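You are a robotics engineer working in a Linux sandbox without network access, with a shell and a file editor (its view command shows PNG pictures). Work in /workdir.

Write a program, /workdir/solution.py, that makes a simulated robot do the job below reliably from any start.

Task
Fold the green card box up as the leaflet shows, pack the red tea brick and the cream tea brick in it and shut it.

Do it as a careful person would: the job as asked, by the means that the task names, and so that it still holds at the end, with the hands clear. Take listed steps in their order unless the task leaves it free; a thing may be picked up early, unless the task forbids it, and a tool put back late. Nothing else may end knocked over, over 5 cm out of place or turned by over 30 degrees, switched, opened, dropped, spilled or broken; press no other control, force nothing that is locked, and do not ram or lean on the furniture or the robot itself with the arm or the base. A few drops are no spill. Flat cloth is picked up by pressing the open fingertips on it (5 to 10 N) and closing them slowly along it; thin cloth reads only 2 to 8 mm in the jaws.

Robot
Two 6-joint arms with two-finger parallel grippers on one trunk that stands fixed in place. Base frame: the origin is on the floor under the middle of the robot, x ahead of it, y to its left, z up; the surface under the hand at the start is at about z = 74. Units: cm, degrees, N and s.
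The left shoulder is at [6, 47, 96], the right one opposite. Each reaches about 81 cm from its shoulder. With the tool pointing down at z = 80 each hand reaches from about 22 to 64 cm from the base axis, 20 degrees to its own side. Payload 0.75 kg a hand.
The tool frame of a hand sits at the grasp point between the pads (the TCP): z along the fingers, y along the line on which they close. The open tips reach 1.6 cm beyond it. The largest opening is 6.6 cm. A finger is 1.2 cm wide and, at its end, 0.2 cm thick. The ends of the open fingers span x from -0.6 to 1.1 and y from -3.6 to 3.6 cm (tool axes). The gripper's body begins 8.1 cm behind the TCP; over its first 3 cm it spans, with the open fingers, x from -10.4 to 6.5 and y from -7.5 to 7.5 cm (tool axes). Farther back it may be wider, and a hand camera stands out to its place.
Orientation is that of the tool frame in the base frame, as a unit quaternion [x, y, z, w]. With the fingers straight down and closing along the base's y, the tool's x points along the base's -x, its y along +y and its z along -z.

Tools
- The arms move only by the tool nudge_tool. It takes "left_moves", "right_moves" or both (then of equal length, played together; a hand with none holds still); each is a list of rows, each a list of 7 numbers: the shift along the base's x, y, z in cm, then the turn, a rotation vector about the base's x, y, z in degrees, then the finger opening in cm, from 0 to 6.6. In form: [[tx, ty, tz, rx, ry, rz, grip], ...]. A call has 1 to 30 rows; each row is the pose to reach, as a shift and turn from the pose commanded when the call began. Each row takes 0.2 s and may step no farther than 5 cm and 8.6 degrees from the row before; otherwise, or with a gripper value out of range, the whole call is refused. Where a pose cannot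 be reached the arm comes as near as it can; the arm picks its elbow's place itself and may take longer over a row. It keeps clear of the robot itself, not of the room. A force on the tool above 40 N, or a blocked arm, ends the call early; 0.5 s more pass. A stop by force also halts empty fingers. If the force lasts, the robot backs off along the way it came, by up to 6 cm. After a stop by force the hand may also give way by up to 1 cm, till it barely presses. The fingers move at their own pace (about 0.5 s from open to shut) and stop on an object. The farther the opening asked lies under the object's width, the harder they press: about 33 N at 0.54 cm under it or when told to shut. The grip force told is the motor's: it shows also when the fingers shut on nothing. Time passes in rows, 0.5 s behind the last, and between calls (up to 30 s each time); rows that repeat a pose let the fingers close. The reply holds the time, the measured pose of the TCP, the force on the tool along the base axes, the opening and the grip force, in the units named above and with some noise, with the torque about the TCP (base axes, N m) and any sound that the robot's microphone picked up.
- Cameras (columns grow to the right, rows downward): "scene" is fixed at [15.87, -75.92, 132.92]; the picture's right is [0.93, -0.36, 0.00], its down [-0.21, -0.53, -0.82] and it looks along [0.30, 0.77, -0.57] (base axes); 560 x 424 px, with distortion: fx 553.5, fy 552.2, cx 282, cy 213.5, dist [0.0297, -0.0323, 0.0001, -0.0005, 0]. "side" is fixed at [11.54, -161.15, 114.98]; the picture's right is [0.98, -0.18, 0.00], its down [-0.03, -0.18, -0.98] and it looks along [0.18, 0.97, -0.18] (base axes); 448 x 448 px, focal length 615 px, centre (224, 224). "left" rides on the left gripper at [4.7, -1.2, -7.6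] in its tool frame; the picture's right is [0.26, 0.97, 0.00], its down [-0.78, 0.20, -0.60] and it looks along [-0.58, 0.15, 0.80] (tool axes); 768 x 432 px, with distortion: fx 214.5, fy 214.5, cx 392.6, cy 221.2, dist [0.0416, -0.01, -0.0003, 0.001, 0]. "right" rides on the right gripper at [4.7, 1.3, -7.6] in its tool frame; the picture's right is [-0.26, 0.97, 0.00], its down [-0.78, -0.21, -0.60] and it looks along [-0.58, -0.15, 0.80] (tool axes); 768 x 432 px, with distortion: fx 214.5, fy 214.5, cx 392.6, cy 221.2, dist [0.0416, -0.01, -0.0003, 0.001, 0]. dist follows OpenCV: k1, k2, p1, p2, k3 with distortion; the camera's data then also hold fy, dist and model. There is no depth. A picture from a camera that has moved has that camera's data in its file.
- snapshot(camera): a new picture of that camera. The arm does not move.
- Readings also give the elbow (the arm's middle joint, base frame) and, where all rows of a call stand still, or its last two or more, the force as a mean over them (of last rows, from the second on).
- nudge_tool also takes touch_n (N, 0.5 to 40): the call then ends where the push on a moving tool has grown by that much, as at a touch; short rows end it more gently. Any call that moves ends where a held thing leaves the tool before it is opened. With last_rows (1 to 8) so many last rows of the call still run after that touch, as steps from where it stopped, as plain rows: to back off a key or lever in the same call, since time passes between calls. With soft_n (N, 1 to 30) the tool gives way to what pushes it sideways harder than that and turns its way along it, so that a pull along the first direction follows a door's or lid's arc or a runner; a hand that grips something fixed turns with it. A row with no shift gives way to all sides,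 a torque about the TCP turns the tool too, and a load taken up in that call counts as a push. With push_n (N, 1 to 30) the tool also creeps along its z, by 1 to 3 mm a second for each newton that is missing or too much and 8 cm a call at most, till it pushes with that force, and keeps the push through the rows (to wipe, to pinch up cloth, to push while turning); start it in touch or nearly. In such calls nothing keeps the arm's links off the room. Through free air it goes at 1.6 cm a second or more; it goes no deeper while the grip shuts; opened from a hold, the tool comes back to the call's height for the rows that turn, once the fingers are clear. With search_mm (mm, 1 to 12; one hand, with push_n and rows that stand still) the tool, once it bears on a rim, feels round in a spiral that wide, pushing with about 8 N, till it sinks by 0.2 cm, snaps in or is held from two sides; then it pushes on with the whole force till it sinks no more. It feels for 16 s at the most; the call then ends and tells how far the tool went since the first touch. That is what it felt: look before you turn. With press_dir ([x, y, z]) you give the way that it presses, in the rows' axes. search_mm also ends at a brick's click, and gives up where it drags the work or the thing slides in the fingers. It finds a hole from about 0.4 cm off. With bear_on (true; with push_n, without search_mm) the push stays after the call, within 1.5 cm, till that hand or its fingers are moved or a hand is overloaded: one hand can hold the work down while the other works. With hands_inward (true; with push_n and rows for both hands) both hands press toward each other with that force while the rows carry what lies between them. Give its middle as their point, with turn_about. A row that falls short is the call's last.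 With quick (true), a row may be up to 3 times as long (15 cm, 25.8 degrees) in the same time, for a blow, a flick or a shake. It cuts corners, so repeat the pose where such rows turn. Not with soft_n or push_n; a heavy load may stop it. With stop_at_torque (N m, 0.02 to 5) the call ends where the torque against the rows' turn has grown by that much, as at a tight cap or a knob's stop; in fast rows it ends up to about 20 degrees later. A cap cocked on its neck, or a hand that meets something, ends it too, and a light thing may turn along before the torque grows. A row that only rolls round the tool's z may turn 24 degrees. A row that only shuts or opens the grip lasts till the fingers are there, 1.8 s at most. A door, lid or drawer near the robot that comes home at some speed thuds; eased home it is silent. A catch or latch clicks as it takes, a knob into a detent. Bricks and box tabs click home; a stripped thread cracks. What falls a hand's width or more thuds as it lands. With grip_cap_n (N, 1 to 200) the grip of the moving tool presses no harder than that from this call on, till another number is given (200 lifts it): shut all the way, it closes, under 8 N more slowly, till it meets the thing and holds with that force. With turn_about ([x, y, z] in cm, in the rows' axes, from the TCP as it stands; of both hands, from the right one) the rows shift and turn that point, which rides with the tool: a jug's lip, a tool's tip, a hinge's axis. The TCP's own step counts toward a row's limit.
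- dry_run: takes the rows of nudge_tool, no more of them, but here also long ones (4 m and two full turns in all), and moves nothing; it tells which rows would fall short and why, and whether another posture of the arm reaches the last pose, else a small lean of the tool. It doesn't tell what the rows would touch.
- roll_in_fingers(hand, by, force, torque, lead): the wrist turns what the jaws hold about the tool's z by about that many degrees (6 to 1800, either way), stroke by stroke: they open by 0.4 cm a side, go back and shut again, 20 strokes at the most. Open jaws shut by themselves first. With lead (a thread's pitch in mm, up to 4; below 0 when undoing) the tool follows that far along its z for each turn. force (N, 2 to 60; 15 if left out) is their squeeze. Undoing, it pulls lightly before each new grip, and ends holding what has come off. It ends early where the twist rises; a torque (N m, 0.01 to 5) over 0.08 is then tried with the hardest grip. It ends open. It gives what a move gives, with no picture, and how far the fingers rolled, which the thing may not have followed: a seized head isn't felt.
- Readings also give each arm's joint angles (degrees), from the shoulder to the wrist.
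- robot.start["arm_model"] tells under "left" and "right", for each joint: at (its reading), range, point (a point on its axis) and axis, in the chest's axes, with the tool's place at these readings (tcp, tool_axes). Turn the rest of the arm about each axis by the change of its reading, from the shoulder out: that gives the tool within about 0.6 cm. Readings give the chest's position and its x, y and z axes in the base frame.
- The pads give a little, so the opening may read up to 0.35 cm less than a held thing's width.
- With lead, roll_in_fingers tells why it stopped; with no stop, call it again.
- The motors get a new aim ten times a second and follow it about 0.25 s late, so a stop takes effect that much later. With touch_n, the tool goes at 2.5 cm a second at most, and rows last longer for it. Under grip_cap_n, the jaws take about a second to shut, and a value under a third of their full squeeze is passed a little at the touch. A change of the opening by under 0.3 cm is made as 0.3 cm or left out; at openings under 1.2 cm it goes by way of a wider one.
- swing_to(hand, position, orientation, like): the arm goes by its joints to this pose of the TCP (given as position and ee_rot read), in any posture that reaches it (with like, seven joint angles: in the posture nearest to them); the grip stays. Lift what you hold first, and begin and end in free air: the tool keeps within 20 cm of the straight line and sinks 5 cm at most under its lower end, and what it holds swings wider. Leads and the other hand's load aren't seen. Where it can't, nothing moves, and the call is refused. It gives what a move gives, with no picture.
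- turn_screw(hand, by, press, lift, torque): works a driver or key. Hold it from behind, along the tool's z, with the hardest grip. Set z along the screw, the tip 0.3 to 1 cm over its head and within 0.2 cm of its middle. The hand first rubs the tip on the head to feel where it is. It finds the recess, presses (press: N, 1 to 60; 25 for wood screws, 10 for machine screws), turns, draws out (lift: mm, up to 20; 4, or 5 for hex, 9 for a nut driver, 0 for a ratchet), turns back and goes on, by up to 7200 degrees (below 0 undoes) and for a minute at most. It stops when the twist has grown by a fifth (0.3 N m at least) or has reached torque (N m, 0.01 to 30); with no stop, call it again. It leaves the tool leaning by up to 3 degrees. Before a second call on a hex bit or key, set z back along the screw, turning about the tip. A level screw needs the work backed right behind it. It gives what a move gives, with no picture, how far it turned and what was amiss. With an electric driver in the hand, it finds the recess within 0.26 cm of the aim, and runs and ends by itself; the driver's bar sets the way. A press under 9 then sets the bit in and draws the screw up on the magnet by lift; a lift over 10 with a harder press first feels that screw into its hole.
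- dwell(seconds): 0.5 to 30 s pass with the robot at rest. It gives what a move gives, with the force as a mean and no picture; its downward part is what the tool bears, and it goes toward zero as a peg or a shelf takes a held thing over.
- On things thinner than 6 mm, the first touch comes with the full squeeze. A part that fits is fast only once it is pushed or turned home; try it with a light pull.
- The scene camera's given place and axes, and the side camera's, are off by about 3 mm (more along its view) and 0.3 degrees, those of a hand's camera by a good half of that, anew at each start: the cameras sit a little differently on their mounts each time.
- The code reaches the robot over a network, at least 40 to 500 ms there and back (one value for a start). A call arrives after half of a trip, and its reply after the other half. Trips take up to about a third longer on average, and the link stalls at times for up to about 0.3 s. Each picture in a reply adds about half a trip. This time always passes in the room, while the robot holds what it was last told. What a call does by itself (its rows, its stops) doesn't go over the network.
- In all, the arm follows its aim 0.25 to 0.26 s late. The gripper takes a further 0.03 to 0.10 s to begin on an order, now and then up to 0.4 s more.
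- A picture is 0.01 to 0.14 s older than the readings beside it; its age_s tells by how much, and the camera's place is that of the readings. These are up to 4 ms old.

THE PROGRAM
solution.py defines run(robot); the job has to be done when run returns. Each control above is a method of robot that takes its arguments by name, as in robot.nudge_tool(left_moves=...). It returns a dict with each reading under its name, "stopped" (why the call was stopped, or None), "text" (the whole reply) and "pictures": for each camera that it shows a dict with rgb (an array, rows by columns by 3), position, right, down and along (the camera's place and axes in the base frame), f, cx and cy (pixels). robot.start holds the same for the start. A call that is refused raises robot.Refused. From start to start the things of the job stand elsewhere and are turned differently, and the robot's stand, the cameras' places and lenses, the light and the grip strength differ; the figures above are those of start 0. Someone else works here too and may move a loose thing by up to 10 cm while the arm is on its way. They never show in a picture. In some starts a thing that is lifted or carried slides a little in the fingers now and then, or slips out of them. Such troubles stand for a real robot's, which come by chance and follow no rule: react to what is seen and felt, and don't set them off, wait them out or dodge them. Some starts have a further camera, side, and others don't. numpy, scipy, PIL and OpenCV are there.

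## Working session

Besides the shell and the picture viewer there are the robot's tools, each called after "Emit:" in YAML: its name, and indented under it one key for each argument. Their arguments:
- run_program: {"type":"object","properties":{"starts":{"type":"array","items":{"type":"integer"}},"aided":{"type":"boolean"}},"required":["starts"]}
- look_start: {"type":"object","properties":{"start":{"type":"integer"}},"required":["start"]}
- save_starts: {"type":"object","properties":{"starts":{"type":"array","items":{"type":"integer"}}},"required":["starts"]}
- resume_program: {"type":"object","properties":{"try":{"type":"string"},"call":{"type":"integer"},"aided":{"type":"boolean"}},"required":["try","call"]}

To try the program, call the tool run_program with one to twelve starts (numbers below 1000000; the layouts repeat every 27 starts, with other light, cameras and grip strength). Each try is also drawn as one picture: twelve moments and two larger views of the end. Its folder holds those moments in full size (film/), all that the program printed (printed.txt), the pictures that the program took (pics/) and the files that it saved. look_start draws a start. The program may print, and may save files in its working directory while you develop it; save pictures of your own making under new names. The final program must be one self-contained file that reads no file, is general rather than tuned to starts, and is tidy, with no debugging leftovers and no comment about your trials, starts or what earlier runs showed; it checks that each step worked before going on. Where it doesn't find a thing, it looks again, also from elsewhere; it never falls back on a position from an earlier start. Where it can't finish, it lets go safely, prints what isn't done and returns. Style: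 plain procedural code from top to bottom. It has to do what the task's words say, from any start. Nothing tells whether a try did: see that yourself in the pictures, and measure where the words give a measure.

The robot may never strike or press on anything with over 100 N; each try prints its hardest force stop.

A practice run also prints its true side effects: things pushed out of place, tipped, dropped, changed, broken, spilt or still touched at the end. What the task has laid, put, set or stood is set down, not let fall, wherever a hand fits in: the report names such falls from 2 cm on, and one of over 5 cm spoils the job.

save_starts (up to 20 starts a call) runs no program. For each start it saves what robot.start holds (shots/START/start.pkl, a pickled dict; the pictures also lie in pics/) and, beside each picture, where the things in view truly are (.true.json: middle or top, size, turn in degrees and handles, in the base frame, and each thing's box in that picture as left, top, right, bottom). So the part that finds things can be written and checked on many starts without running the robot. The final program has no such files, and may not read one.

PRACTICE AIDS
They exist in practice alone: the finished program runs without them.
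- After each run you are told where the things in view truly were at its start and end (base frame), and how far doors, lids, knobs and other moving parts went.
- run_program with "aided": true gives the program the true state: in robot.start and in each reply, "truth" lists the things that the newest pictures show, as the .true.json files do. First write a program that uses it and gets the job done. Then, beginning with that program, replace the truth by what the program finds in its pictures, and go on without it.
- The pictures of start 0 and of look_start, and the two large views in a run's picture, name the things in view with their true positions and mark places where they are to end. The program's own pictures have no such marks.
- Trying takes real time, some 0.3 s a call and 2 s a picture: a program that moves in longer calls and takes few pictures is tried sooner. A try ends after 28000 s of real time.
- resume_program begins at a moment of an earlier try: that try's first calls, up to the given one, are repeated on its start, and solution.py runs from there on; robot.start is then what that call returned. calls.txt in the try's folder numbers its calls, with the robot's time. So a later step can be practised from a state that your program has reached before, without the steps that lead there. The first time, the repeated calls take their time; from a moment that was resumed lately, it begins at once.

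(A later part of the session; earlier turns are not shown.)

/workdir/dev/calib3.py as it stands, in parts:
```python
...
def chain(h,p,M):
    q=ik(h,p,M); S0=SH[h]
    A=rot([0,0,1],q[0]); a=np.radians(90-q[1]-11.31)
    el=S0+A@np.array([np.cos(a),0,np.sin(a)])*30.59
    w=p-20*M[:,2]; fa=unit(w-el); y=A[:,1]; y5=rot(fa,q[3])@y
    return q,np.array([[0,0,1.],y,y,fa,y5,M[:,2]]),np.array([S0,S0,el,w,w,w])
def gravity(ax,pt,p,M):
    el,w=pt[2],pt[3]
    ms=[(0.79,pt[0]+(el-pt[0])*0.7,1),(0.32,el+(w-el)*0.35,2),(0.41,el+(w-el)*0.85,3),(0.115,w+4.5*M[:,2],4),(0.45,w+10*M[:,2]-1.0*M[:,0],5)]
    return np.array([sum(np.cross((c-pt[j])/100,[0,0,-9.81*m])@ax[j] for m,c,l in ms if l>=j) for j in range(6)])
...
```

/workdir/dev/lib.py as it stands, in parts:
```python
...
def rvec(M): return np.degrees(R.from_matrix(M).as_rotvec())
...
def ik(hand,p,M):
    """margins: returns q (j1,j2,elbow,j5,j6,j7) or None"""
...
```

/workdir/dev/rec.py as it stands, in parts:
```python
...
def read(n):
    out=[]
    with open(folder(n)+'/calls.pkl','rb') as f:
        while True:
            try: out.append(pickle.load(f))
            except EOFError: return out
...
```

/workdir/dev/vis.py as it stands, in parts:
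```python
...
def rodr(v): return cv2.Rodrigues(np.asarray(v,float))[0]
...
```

```bash
cd /workdir
cat > dev/fric.py <<'E'
import sys; sys.path.insert(0,'/workdir/dev')
from calib3 import *
def track(run,h):
    C=read(run); s=C[0][2]; p=np.array(s[h+'_position']); M=R.from_quat(s[h+'_ee_rot']).as_matrix(); out=[]
    print(p,rvec(M@np.diag([-1.,1,-1]).T),s[h+'_ft_force'])
    qs=[ik(h,p,M)]
    for name,kw,r in C[1:]:
        if name!='nudge_tool' or h+'_moves' not in kw: continue
        for row in kw[h+'_moves']:
            p1=p+row[:3]; M1=R.from_rotvec(np.radians(row[3:6])).as_matrix()@M; q=ik(h,p1,M1); qs.append(q if q is not None else qs[-1])
        p,M=p1,M1
        if 'out of reach' in r['text'] or r['stopped']: print('short',r['text'].split('\n')[0:2]); 
        pm=np.array(r[h+'_position']); Mm=R.from_quat(r[h+'_ee_rot']).as_matrix()
        q,ax,pt=chain(h,pm,Mm); J=np.vstack([np.cross(ax,pm-pt).T/100,ax.T])
        F=np.r_[r.get(h+'_mean force',r[h+'_ft_force']),r[h+'_wrist_torque']]
        if np.abs(qs[-1]-qs[-3]).max()<1e-6: out.append(dict(e=qs[-1]-q,dq=qs[-3]-qs[-5],tau=gravity(ax,pt,pm,Mm),tf=J.T@F,q=q,dp=p-pm,dr=rvec(M@Mm.T)))
    return out
if __name__=='__main__':
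  for run in ['11_22','11_15']:
    for h in ['left','right']:
        D=track(run,h)
        if run=='11_22' and h=='left':
            for x in D: print('e',x['e'],'dq',x['dq'].round(1),'tf',x['tf'])
        for j in range(6):
            e=np.array([x['e'][j] for x in D]); A=np.array([[1,np.sign(x['dq'][j]),x['tau'][j]] for x in D]); B=np.array([[1,x['tf'][j],x['tau'][j]] for x in D])
            s=np.linalg.lstsq(A,e,rcond=1e-3)[0]; t=np.linalg.lstsq(B,e,rcond=1e-3)[0]
            print(run,h,j,'sign model',s,'%.2f'%(e-A@s).std(),' force model',t,'%.2f'%(e-B@t).std())
E
python dev/fric.py
```

```text
[ 34.78   6.37 103.57] [ 1.15  0.69 -0.34] [0.6, 0.1, 0.1]
e [-0.35 -0.21  0.03  1.28 -1.97 -0.58] dq [ 3.8  6.  -4.  -4.3 -1.6 19.6] tf [-0.45  0.6   1.89 -0.04  1.33 -0.07]
e [-0.64 -0.66 -0.28  1.01  0.23 -1.18] dq [ -2.7  -2.1   0.7   1.2   4.6 -16.4] tf [ 0.13  0.07 -1.55  0.06 -1.27  0.07]
e [-0.41  1.07 -1.02  1.09 -0.03 -0.64] dq [  6.3   3.8   0.4 -15.   -3.5  17. ] tf [ 0.   -0.62 -0.4  -0.09  0.01 -0.03]
e [-0.28  1.19 -2.37  1.39  0.63 -1.26] dq [-7.5  2.1 -5.5 10.   0.7 -8.7] tf [-0.14  0.36  1.68  0.05  1.14  0.05]
e [-0.51 -0.32 -0.79  1.22  0.48 -1.33] dq [ -5.2  -2.3   3.6  15.4  -0.6 -16.1] tf [ 0.05  0.14 -1.57  0.11 -1.15  0.02]
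e [-0.01 -0.08 -0.22  0.82 -0.26 -0.58] dq [ 5.9 -5.4 11.5 -8.7 -8.5  3.1] tf [-0.04  0.2  -1.27 -0.01 -0.8   0.  ]
e [-0.34 -0.99  2.25  0.79 -4.29  0.05] dq [-0.   3.7 -7.4  0.2  4.2 13.1] tf [ 0.08  0.77  2.01  0.01  1.49 -0.08]
e [-0.23 -0.35 -1.14 -0.27  0.66  0.3 ] dq [ -1.3  -1.1   2.8   0.   -3.6 -14.4] tf [ 0.47  0.12 -1.5   0.03 -1.03  0.04]
e [-0.76  0.06  0.03  1.6  -1.17  0.1 ] dq [-0.6  2.9 -6.5  4.   5.2 11.5] tf [ 0.17  1.21  2.27  0.04  1.96 -0.07]
e [-0.24 -2.06  1.97  1.54 -2.91 -0.54] dq [ 2.1 -5.4  9.  -1.  -4.6 15.1] tf [ 0.11 -0.2  -1.67 -0.01 -1.41 -0.04]
e [-0.97 -0.23  0.32  5.52 -1.14 -5.94] dq [ -5.6  -1.7  12.5  24.9 -14.1 -24.9] tf [-0.24  0.32 -1.21  0.11 -0.68  0.01]
e [-0.21  0.54  0.13  4.36 -2.91 -4.32] dq [  4.6   5.1  -9.4 -11.   -0.5  20.5] tf [ 0.16  0.17  1.4  -0.1   0.74 -0.06]
e [-0.13  0.59 -1.24  1.    0.44 -1.27] dq [ 0.7 -0.2  0.1 -5.   2.2 -9.6] tf [-0.21 -0.09 -0.13  0.02 -0.06  0.07]
e [-0.75 -0.49  1.31  2.12 -2.42 -1.61] dq [ 0.2 -0.1  0.5  2.  -3.7 12. ] tf [-0.06 -0.47 -0.34 -0.06 -0.09 -0.08]
e [-0.06 -3.15  5.98  1.01 -5.33  0.38] dq [  2.8   8.9 -18.6  -7.6  16.6  12.6] tf [-0.2   0.1   0.73 -0.02  1.03 -0.04]
e [ 0.09  0.84 -1.63 -2.44 -0.39  2.09] dq [ -1.6   1.1  -1.2   5.6   2.3 -19.4] tf [ 0.43  0.23  1.62 -0.05  0.97  0.02]
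e [ 0.44  1.38 -2.51 -0.37  1.13  0.81] dq [ 1.5  1.6 -4.5 -0.7 10.6 11.1] tf [-0.05  0.52  1.91 -0.04  1.31 -0.06]
e [ 0.    1.19 -1.45  0.8   0.26 -0.16] dq [  2.9   3.2   0.7 -16.2   4.7  19.8] tf [-0.19 -0.85 -0.45 -0.2   0.07 -0.01]
e [ 0.26  0.81 -1.38 -1.71 -0.59  1.28] dq [ -3.6   5.8 -12.6   8.4  14.9 -16.6] tf [ 0.61  0.35  1.65 -0.03  1.23 -0.02]
e [-0.28  0.05 -0.79  2.47  0.04 -2.42] dq [ 0.3 -1.4  3.3  1.3 -2.  12.6] tf [-0.28  0.35 -1.24 -0.03 -0.85 -0.08]
e [ 0.06 -0.65 -1.18  0.44 -0.08 -0.99] dq [ 0.8 -0.7 -0.3 -6.1 -1.3 -8.3] tf [-0.16  1.33  0.83  0.08  0.2   0.06]
e [-0.47 -0.57  0.9   1.59 -2.17 -0.61] dq [-0.2  3.4 -5.1  2.9  2.3 11.7] tf [ 0.09  1.23  2.42 -0.04  1.87 -0.06]
11_22 left 0 sign model [-0.27  0.11  0.  ] 0.31  force model [-0.27  0.26  0.  ] 0.33
11_22 left 1 sign model [ 7.09  0.69 -1.02] 0.84  force model [ 2.96 -0.17 -0.43] 1.01
11_22 left 2 sign model [-13.69   0.21   4.71] 1.67  force model [-15.51  -0.31   5.38] 1.63
11_22 left 3 sign model [1.13 0.02 1.23] 1.63  force model [1.16 4.71 2.57] 1.61
11_22 left 4 sign model [-0.96 -0.05 -0.33] 1.68  force model [-0.76 -0.51 -0.91] 1.60
11_22 left 5 sign model [ -1.15   0.39 -91.9 ] 1.17  force model [  -1.32  -13.09 -105.92] 1.07
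[ 45.49 -28.18  97.63] [-0.57  1.15  0.23] [0.2, -0.2, -0.4]
11_22 right 0 sign model [0.37 0.12 0.  ] 0.30  force model [ 0.36 -0.58  0.  ] 0.30
11_22 right 1 sign model [ 4.06  0.66 -0.67] 0.84  force model [ 0.47 -0.03 -0.17] 1.03
11_22 right 2 sign model [-8.75  0.19  3.16] 1.48  force model [-8.57 -0.11  3.1 ] 1.48
11_22 right 3 sign model [-0.6   0.5   4.98] 0.96  force model [-0.66 -5.08  3.81] 1.00
11_22 right 4 sign model [-2.01 -0.25 12.18] 1.19  force model [-2.17 -0.24 14.33] 1.17
11_22 right 5 sign model [  0.54   0.4  -95.43] 0.55  force model [  0.55  -4.6  -88.2 ] 0.62
[34.6   6.7  99.27] [ 1.03  0.69 -0.23] [-0.7, -0.3, 0.4]
11_15 left 0 sign model [-0.32  0.08  0.  ] 0.27  force model [-0.31  0.02  0.  ] 0.28
11_15 left 1 sign model [ 5.21  0.76 -0.82] 0.91  force model [-0.72  0.46 -0.04] 1.02
11_15 left 2 sign model [-6.58  0.46  2.56] 1.92  force model [-4.51 -0.21  1.85] 1.94
11_15 left 3 sign model [  2.24   0.3  -18.39] 1.71  force model [  2.22   9.04 -20.86] 1.65
11_15 left 4 sign model [-2.82  0.68 12.33] 1.73  force model [-2.67  0.15  9.18] 1.83
11_15 left 5 sign model [  -0.88    1.   -167.57] 1.23  force model [  -0.81  -11.99 -163.95] 1.46
[ 26.83 -76.66 103.12] [ 1.26  1.03 -0.23] [0.0, 0.6, 0.2]
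short ['time_s: 115.7', 'left_position: [37.82, 31.97, 98.33]']
short ['time_s: 129.4', 'left_position: [37.82, 31.98, 98.35]']
11_15 right 0 sign model [ 4.43 -0.76  0.  ] 7.05  force model [4.09 8.67 0.  ] 6.84
11_15 right 1 sign model [21.86  5.9  -3.71] 5.75  force model [20.21  4.06 -3.23] 7.40
11_15 right 2 sign model [-136.17   13.73   53.15] 13.36  force model [-132.17   -3.1    50.03] 17.66
11_15 right 3 sign model [ -23.6    -1.74 -378.74] 36.56  force model [ -23.55   17.25 -377.49] 36.57
11_15 right 4 sign model [-31.26  14.51 123.63] 17.49  force model [-25.4    2.58 104.73] 22.04
11_15 right 5 sign model [ 47.3   -7.42 539.9 ] 108.64  force model [ 46.5  -53.88 256.58] 108.83
```

```bash
cd /workdir; cat > dev/fric.py <<'E'
import sys; sys.path.insert(0,'/workdir/dev')
from calib3 import *
from scipy.optimize import least_squares
def track(C,h,z):
    s=C[0][2]; p=np.array(s[h+'_position'])+z[:3]; M=rodr(np.radians(z[3:6]))@np.diag([-1.,1,-1]); out=[]
    qs=[ik(h,p,M)]*3
    for name,kw,r in C[1:]:
        if name!='nudge_tool' or h+'_moves' not in kw: continue
        for row in kw[h+'_moves']:
            p1=p+row[:3]; M1=R.from_rotvec(np.radians(row[3:6])).as_matrix()@M; q=ik(h,p1,M1); qs.append(q if q is not None else qs[-1])
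        p,M=p1,M1
        pm=np.array(r[h+'_position']); Mm=R.from_quat(r[h+'_ee_rot']).as_matrix()
        q,ax,pt=chain(h,pm,Mm); J=np.vstack([np.cross(ax,pm-pt).T/100,ax.T])
        F=np.r_[r.get(h+'_mean force',r[h+'_ft_force']),r[h+'_wrist_torque']]
        if len(kw[h+'_moves'])>2 and kw[h+'_moves'][-1]==kw[h+'_moves'][-2] and q[2]>28: out.append(dict(e=qs[-1]-q,dq=qs[-3]-qs[-5],tau=gravity(ax,pt,pm,Mm),tf=J.T@F,q=q,dp=p-pm,dr=rvec(M@Mm.T),F=F))
    return out
def fit(D,show=None):
    res=[]
    for j in range(6):
        e=np.array([x['e'][j] for x in D]); A=np.array([[np.tanh(x['dq'][j]),x['tau'][j]*(j in(1,2,3,4))] for x in D])
        s=np.linalg.lstsq(A,e,rcond=1e-3)[0]; res.append(e-A@s)
        if show: print(show,j,s,'%.2f'%(e-A@s).std())
    return np.concatenate(res)
if __name__=='__main__':
  for run,h in [('11_22','left'),('11_22','right'),('11_15','left')]:
    C=read(run); C=[(a,b,{k:v for k,v in c.items() if k!='pictures'}) for a,b,c in C]
    z=least_squares(lambda z:fit(track(C,h,z)),np.zeros(6),diff_step=None,x_scale=1,max_nfev=6).x
    print(z); D=track(C,h,z); fit(D,run+h)
    if run=='11_22' and h=='left':
        for x in D: print('e',x['e'],'dq',x['dq'].round(1),'dp',x['dp'],x['F'])
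E
python dev/fric.py
```

```text
[ 0.06 -0.04  1.   -0.07 -0.17 -0.26]
11_22left 0 [0.23 0.  ] 0.15
11_22left 1 [ 0.83 -0.14] 0.23
11_22left 2 [ 0.55 -0.26] 0.27
11_22left 3 [ 0.11 -0.59] 0.15
11_22left 4 [ 0.06 -0.82] 0.26
11_22left 5 [0.37 0.  ] 0.21
e [ 0.17 -0.47 -1.33 -0.18  0.24  0.19] dq [ 3.7  6.2 -4.4 -4.1 -0.9 19.4] dp [ 0.66 -0.29  1.2 ] [-6.05  3.41  0.47 -0.05  0.    0.07]
e [-0.31 -2.01  0.02  0.19 -0.   -0.67] dq [ -2.8  -2.2   0.9   1.6   4.3 -16.8] dp [ 0.   -0.29  1.7 ] [ 4.55 -4.09 -1.13 -0.06 -0.01 -0.07]
e [-0.01 -0.1  -0.6  -0.25  0.12  0.03] dq [  6.3   3.9   0.4 -15.2  -3.3  17. ] dp [ 0.23 -0.24  0.43] [ 0.23 -0.2   1.33  0.07  0.06  0.  ]
e [ 0.11 -0.07 -1.86  0.1   0.39 -0.37] dq [-7.5  2.1 -5.4 10.   0.5 -8.7] dp [ 0.67 -0.56  1.09] [-3.83  4.56  0.39 -0.05  0.03 -0.06]
e [-0.17 -1.76 -0.19  0.31 -0.15 -0.4 ] dq [ -5.2  -2.4   3.7  15.7  -0.8 -16.1] dp [ 0.18 -0.42  1.78] [ 4.16 -5.08 -1.34  0.03  0.07 -0.02]
e [ 0.3  -1.59  0.29 -0.34 -0.62  0.54] dq [ 5.9 -5.4 11.4 -8.9 -8.3  3.3] dp [ 0.35 -0.1   1.21] [ 3.23 -3.43 -1.52  0.01  0.    0.  ]
e [-0.02 -0.26 -1.25 -0.1  -0.27  0.47] dq [-0.1  4.1 -8.3  0.6  4.8 12.7] dp [ 0.44 -0.49  1.03] [-5.52  5.52 -0.26 -0.05  0.    0.08]
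e [-0.34 -1.8  -0.27 -0.02 -0.31 -0.2 ] dq [ -1.5  -1.1   2.8   0.7  -3.7 -15. ] dp [ 0.09 -0.62  1.98] [ 4.29 -4.61 -1.38  0.05  0.01 -0.05]
e [-0.24 -0.35 -1.08  0.17 -0.1   0.57] dq [-0.5  3.4 -7.5  3.9  5.9 11.5] dp [ 0.15 -0.47  0.93] [-6.33  7.88 -0.9  -0.05 -0.03  0.07]
e [ 0.32 -2.01 -0.08  0.05 -0.4   0.27] dq [ 2.1 -5.3  8.6 -0.9 -4.  15.2] dp [ 0.51 -0.06  1.92] [ 4.74 -4.82 -0.65 -0.04 -0.04  0.04]
e [-0.27 -1.48 -0.44  0.21 -0.22 -0.22] dq [ -5.5  -2.2  13.   22.4 -15.2 -22. ] dp [ 0.17 -0.72  1.54] [ 2.66 -4.16 -1.78  0.08  0.03  0.02]
e [ 0.24 -0.13 -1.38 -0.38 -0.17  0.48] dq [ 4.5  5.3 -9.7 -9.9  0.3 19.3] dp [ 0.7  -0.46  1.03] [-3.66  3.82  0.63 -0.09 -0.03  0.03]
e [ 0.23 -0.8  -0.58 -0.01  0.05 -0.67] dq [ 0.6 -0.4  0.4 -4.7  1.9 -9.9] dp [ 0.44 -0.18  1.06] [ 0.   -0.42  0.1   0.03 -0.04 -0.07]
e [-0.24 -0.56 -0.82  0.09  0.03  0.17] dq [ 0.2  0.1 -0.   1.9 -3.1 12.2] dp [ 0.12 -0.49  1.08] [ 0.05 -0.4   0.74 -0.02  0.03  0.08]
e [-0.33 -0.27 -1.22 -0.07 -0.16 -0.18] dq [ -1.7   1.2  -1.5   5.8   2.9 -19.5] dp [ 0.17 -0.89  1.04] [-3.16  5.21  0.98 -0.05  0.   -0.05]
e [ 0.32 -0.29 -1.39  0.03  0.24  0.46] dq [ 1.6  1.5 -4.3 -1.1 10.5 11.4] dp [ 0.71 -0.32  0.97] [-4.76  4.89  0.52 -0.01 -0.06  0.06]
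e [ 0.1  -0.28 -0.3  -0.57 -0.25  0.4 ] dq [  2.9   3.2   0.8 -16.5   4.9  20. ] dp [ 0.37 -0.18  0.5 ] [-0.35 -0.31  1.6   0.03 -0.05  0.06]
e [-0.19 -0.03 -1.46 -0.06  0.    0.13] dq [ -3.6   6.  -13.    8.1  15.4 -15.9] dp [ 0.18 -0.73  0.9 ] [-2.96  5.95  0.45 -0.04 -0.01  0.01]
e [ 0.37 -1.32 -0.84 -0.15  0.19  0.45] dq [ 0.4 -1.3  3.   0.7 -1.6 13.3] dp [ 0.64 -0.42  1.56] [ 2.61 -4.43 -1.97  0.01  0.06  0.08]
e [ 0.19 -1.97 -0.62 -0.09 -0.73 -0.7 ] dq [ 0.6 -0.7 -0.3 -5.7 -1.4 -8.7] dp [ 0.64 -0.51  2.31] [-0.05 -0.27 -2.4   0.07  0.02 -0.06]
e [ 0.07 -0.52 -1.19 -0.02  0.16  0.35] dq [-0.3  3.8 -5.9  2.9  3.  11.7] dp [ 0.4  -0.38  1.2 ] [-6.06  7.28 -0.31 -0.03  0.    0.06]
[ 0.19 -0.01  1.   -0.17  0.05  0.27]
11_22right 0 [0.15 0.  ] 0.13
11_22right 1 [ 0.86 -0.21] 0.33
11_22right 2 [ 0.51 -0.15] 0.41
11_22right 3 [ 0.14 -0.29] 0.17
11_22right 4 [0.04 0.4 ] 0.25
11_22right 5 [0.29 0.  ] 0.19
[ 0.08 -0.1   1.08 -0.24 -0.27 -0.22]
11_15left 0 [0.19 0.  ] 0.11
11_15left 1 [ 0.96 -0.18] 0.30
11_15left 2 [ 0.6  -0.22] 0.29
11_15left 3 [ 0.09 -1.49] 0.16
11_15left 4 [ 0.14 -1.17] 0.25
11_15left 5 [0.29 0.  ] 0.17
```

```bash
cd /workdir; mkdir -p src; cat > src/10_base.py <<'E'
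"""Folds the green card box as the leaflet shows, packs the two tea bricks and shuts it.

Lengths are in cm, angles in degrees, forces in N.  Places on the box are given as (u, v, h):
u toward its front wall, v along that wall, h above the table.
"""
import cv2
import numpy as np
from scipy.spatial.transform import Rotation

TABLE = 74.0
HANDS = ('left', 'right')
EX, EY, EZ = np.eye(3)
RAD = np.pi / 180

# What is known: box pose and crease angles, each arm's joint offsets, each camera's mounting error.
BOX = slice(0, 16)
OFFSET = {'left': slice(16, 22), 'right': slice(22, 28)}
MOUNT = {name: slice(28 + 6 * k, 34 + 6 * k) for k, name in enumerate(('left', 'right', 'scene', 'side'))}
X = np.zeros(52)
COV = np.zeros((52, 52))
NOW = {}
ARM = {hand: {} for hand in HANDS}


class GiveUp(Exception):
    """A step that could not be done."""


# ---------------------------------------------------------------- geometry

def unit(v):
    return np.asarray(v, float) / np.linalg.norm(v)


def turn(vector):
    return cv2.Rodrigues(np.asarray(vector, float) * RAD)[0]


def turn_of(M):
    return Rotation.from_matrix(M).as_rotvec() / RAD


def wrap(angle):
    return (angle + 180) % 360 - 180


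def heading(angle):
    return np.array([np.cos(angle * RAD), np.sin(angle * RAD), 0.0])


def axes(along, jaws):
    """Tool axes with the fingers along one direction, closing as near as can be along the other."""
    z = unit(along)
    y = unit(jaws - z * (jaws @ z))
    return np.column_stack([np.cross(y, z), y, z])


def leaning(azimuth, tilt, roll=0):
    """Fingers tilted from straight down toward an azimuth; at roll 0 the camera is on the low side."""
    return turn(EZ * azimuth) @ turn(-EY * tilt) @ np.diag([-1.0, 1, -1]) @ turn(EZ * roll)


E
cat > src/20_arm.py <<'E'
# ---------------------------------------------------------------- the arms

UPPER_ARM, FOREARM, HAND, ELBOW_SET = 30.59, 30.0, 20.0, 11.31
STIFFNESS = np.array([43, 265, 227, 10, 37, 10.4]) * RAD   # N m a degree
FRICTION = np.array([0.17, 0.75, 0.48, 0.08, 0.08, 0.25])  # degrees that a joint trails its command
JOINT_LOW = np.array([-170, -95, 20, -150, 12, -168])
JOINT_HIGH = np.array([170, 64, 160, 150, 120, 168])
WRIST_TO_TOOL = np.array([[0, 0, 1.0], [0, 1, 0], [-1, 0, 0]])


def joints(hand, p, M):
    """Joint angles for a tool pose; beyond reach they are those of the stretched arm."""
    w = p - HAND * M[:, 2] - ARM[hand]['shoulder']
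    out, far = np.hypot(w[0], w[1]), min(np.linalg.norm(w), UPPER_ARM + FOREARM - 1e-3)
    waist = np.arctan2(w[1], w[0]) / RAD
    rise = np.arctan2(w[2], out) + np.arccos((UPPER_ARM ** 2 + far ** 2 - FOREARM ** 2) / (2 * UPPER_ARM * far))
    pitch = np.arctan2(w[2] - UPPER_ARM * np.sin(rise), out - UPPER_ARM * np.cos(rise)) / RAD
    shoulder = 90 - rise / RAD - ELBOW_SET
    N = (turn(EZ * waist) @ turn(-EY * pitch)).T @ M @ WRIST_TO_TOOL.T
    wrist = np.array([np.arctan2(N[1, 0], -N[2, 0]), np.arccos(np.clip(N[0, 0], -1, 1)), np.arctan2(N[0, 1], N[0, 2])])
    return np.r_[waist, shoulder, 90 - pitch - shoulder, wrist / RAD]


def chain(hand, q):
    """Tool pose, and each joint's axis and a point on it."""
    shoulder = ARM[hand]['shoulder']
    A = turn(EZ * q[0])
    elbow = shoulder + UPPER_ARM * (A @ turn(EY * (q[1] + ELBOW_SET)))[:, 2]
    B = A @ turn(EY * (q[1] + q[2] - 90)) @ turn(EX * q[3])
    wrist = elbow + FOREARM * B[:, 0]
    M = B @ turn(EY * q[4]) @ turn(EX * q[5]) @ WRIST_TO_TOOL
    return (wrist + HAND * M[:, 2], M, np.array([EZ, A[:, 1], A[:, 1], B[:, 0], B[:, 1], M[:, 2]]),
            np.array([shoulder, shoulder, elbow, wrist, wrist, wrist]))


def margin(hand, p, M):
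    """Degrees left to the nearest joint limit."""
    q = joints(hand, p, M)
    return min((q - JOINT_LOW).min(), (JOINT_HIGH - q).min())


def give(hand, q, force, at=None):
    """How far the joints yield to a force on the tool."""
    p, _, axis, point = chain(hand, q)
    return np.cross(axis, (p if at is None else at) - point) @ force / 100 / STIFFNESS


def sag(hand, q):
    _, M, _, point = chain(hand, q)
    out = (point[[2, 3]] - point[0]) @ heading(q[0])
    hand_out = out[1] + 10 * M[:, 2] @ heading(q[0])
    return np.array([0, 0.018 * out[0] + 0.015 * hand_out, 0.018 * (hand_out - out[0]), 0, 0, 0])


def read_joints(hand):
    reply = NOW['reply']
    return joints(hand, np.array(reply[hand + '_position']), Rotation.from_quat(reply[hand + '_ee_rot']).as_matrix())


def tool(hand):
    """Where the tool truly is."""
    return chain(hand, read_joints(hand) + X[OFFSET[hand]])[:2]


def opening(hand):
    return NOW['reply'][hand + '_grip_width']


def forget_command(hand):
    """Takes up the pose where the arm stands as the one aimed at."""
    q = read_joints(hand)
    ARM[hand].update(aim=q, slack=np.zeros(6), trim=np.zeros(6), push=np.zeros(3),
                     command=chain(hand, q + sag(hand, q))[:2])


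def command_for(hand, q, push, steer=True):
    """The pose to command so that the arm, with its sag and friction, comes to q and pushes as asked."""
    arm = ARM[hand]
    load = give(hand, q, push)
    if steer:
        step = q - arm['aim'] + load - give(hand, q, arm['push'])
        arm['slack'] = np.clip(arm['slack'] + step / 0.06, -1, 1)
    arm['aim'], arm['push'] = q, push
    return chain(hand, q + load + arm['trim'] + FRICTION * arm['slack'] - sag(hand, q))[:2]


def send(commands, **options):
    """Plays lists of (place, axes, opening), one for each hand that moves."""
    count = len(next(iter(commands.values())))
    for first in range(0, count, 30):
        moves = {}
        for hand, poses in commands.items():
            p0, M0 = ARM[hand]['command']
            moves[hand + '_moves'] = [[float(value) for value in (*(p - p0), *turn_of(M @ M0.T), np.clip(grip, 0, 6.6))]
                                      for p, M, grip in poses[first:first + 30]]
        reply = NOW['reply'] = NOW['robot'].nudge_tool(**moves, **options)
        for hand, poses in commands.items():
            p, M, ARM[hand]['grip'] = poses[first:first + 30][-1]
            ARM[hand]['command'] = p, M
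            if reply['stopped'] or 'out of reach' in reply['text']:
                forget_command(hand)
        if reply['stopped']:
            return False
    return True


def between(a, b, pace, spin):
    """Evenly spaced (place, axes, opening) from just after a up to b."""
    rotation = turn_of(b[1] @ a[1].T)
    count = int(np.ceil(max(np.linalg.norm(b[0] - a[0]) / pace, np.linalg.norm(rotation) / spin, 1)))
    return [(a[0] + (b[0] - a[0]) * f, turn(rotation * f) @ a[1], a[2] + (b[2] - a[2]) * f)
            for f in np.arange(1, count + 1) / count]


def aimed(hand):
    """The true pose and the opening that were last aimed at."""
    return (*chain(hand, ARM[hand]['aim'] + X[OFFSET[hand]])[:2], ARM[hand]['grip'])


def run_joints(hand, path, push=None, rest=1, **options):
    """Runs along a list of (true joint angles, opening) while the push goes over to the new one."""
    arm = ARM[hand]
    old, new = arm['push'], arm['push'] if push is None else np.asarray(push, float)
    poses = [(*arm['command'], arm['grip'])]
    for k, (q, grip) in enumerate(path):
        force = old + (new - old) * (k + 1) / len(path)
        poses += between(poses[-1], (*command_for(hand, q - X[OFFSET[hand]], force), grip), 4.8, 8.4)
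    return send({hand: poses[1:] + poses[-1:] * rest}, **options)


def follow(hand, way, pace=1.5, spin=5.0, **options):
    """Runs in straight lines through true (place, axes, opening); None keeps the one before."""
    poses = [aimed(hand)]
    for stop in way:
        stop = [old if new is None else new for old, new in zip(poses[-1], stop)]
        poses += between(poses[-1], stop, pace, spin)
    return run_joints(hand, [(joints(hand, p, M), grip) for p, M, grip in poses[1:]], **options)


def go(hand, p=None, M=None, grip=None, **options):
    return follow(hand, [(p, M, grip)], **options)


def shift(hand, by, **options):
    return go(hand, aimed(hand)[0] + by, **options)


def learn(hand, free=None, limit=2.5):
    """Notes by how much the arm misses its aim, except along a direction in which it is held back."""
    arm = ARM[hand]
    p, M = chain(hand, arm['aim'])[:2]
    miss = p - np.array(NOW['reply'][hand + '_position'])
    if free is not None:
        held = free * (miss @ free)
        arm['aim'], miss = joints(hand, p - held, M), miss - held
    error = wrap(arm['aim'] - read_joints(hand))
    arm['trim'] = np.clip(arm['trim'] + error, -limit, limit)
    arm['slack'] = np.clip(arm['slack'] + np.sign(error) * np.maximum(np.abs(error) - 0.04, 0) / 0.05, -1, 1)
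    return np.linalg.norm(miss)


def settle(hand, within=0.1, tries=4, free=None):
    """Corrects the command until the tool stands where it was aimed."""
    for _ in range(tries):
        miss = aimed(hand)[0] - tool(hand)[0]
        if np.linalg.norm(miss - (0 if free is None else free * (miss @ free))) < within:
            break
        learn(hand, free)
        go(hand)


def swing(hand, p, M, grip=None):
    """Goes by the joints, which is for free air."""
    start, goal = ARM[hand]['aim'] + X[OFFSET[hand]], joints(hand, p, M)
    count = int(np.ceil((np.abs(goal - start) / [3, 3, 4, 7, 7, 8]).max() + 1e-6))
    grip = ARM[hand]['grip'] if grip is None else grip
    return run_joints(hand, [(start + (goal - start) * f, grip) for f in np.arange(1, count + 1) / count])


def begin(robot):
    start = robot.start
    NOW.update(robot=robot, reply=start)
    for hand in HANDS:
        ARM[hand].update(shoulder=np.array(start['chest position']) + start['arm_model'][hand]['point'][1], grip=6.6)
        forget_command(hand)
    X[:] = 0
    COV[:] = np.diag(np.r_[np.ones(16), [0.7, 0.6, 0.7, 1.5, 1.0, 1.8] * 2,
                           ([0.17] * 3 + [0.18] * 3) * 2, ([0.4] * 3 + [0.3] * 3) * 2] ** 2)


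E
python - <<'E'
import sys; sys.path.insert(0,'dev')
exec(open('src/10_base.py').read()+open('src/20_arm.py').read())
import lib
np.set_printoptions(precision=2,suppress=True)
ARM['left']['shoulder']=np.array([6,47,96.])
p=np.array([40,10,80.]);M=leaning(-60,30,40)
q=joints('left',p,M);print(q,lib.ik('left',p,M));print(chain('left',q)[0],np.abs(chain('left',q)[1]-M).max(),sag('left',q))
import calib3
print(calib3.gravity(*calib3.chain('left',p,M)[1:],p,M))
E
```

```text
[-44.34  29.47 107.25 -29.03  16.15  81.71] [-44.34  29.47 107.25 -29.03  16.15  81.71]
[40. 10. 80.] 2.220446049250313e-16 [0.   1.04 0.46 0.   0.   0.  ]
[0.   5.95 2.33 0.07 0.19 0.01]
```

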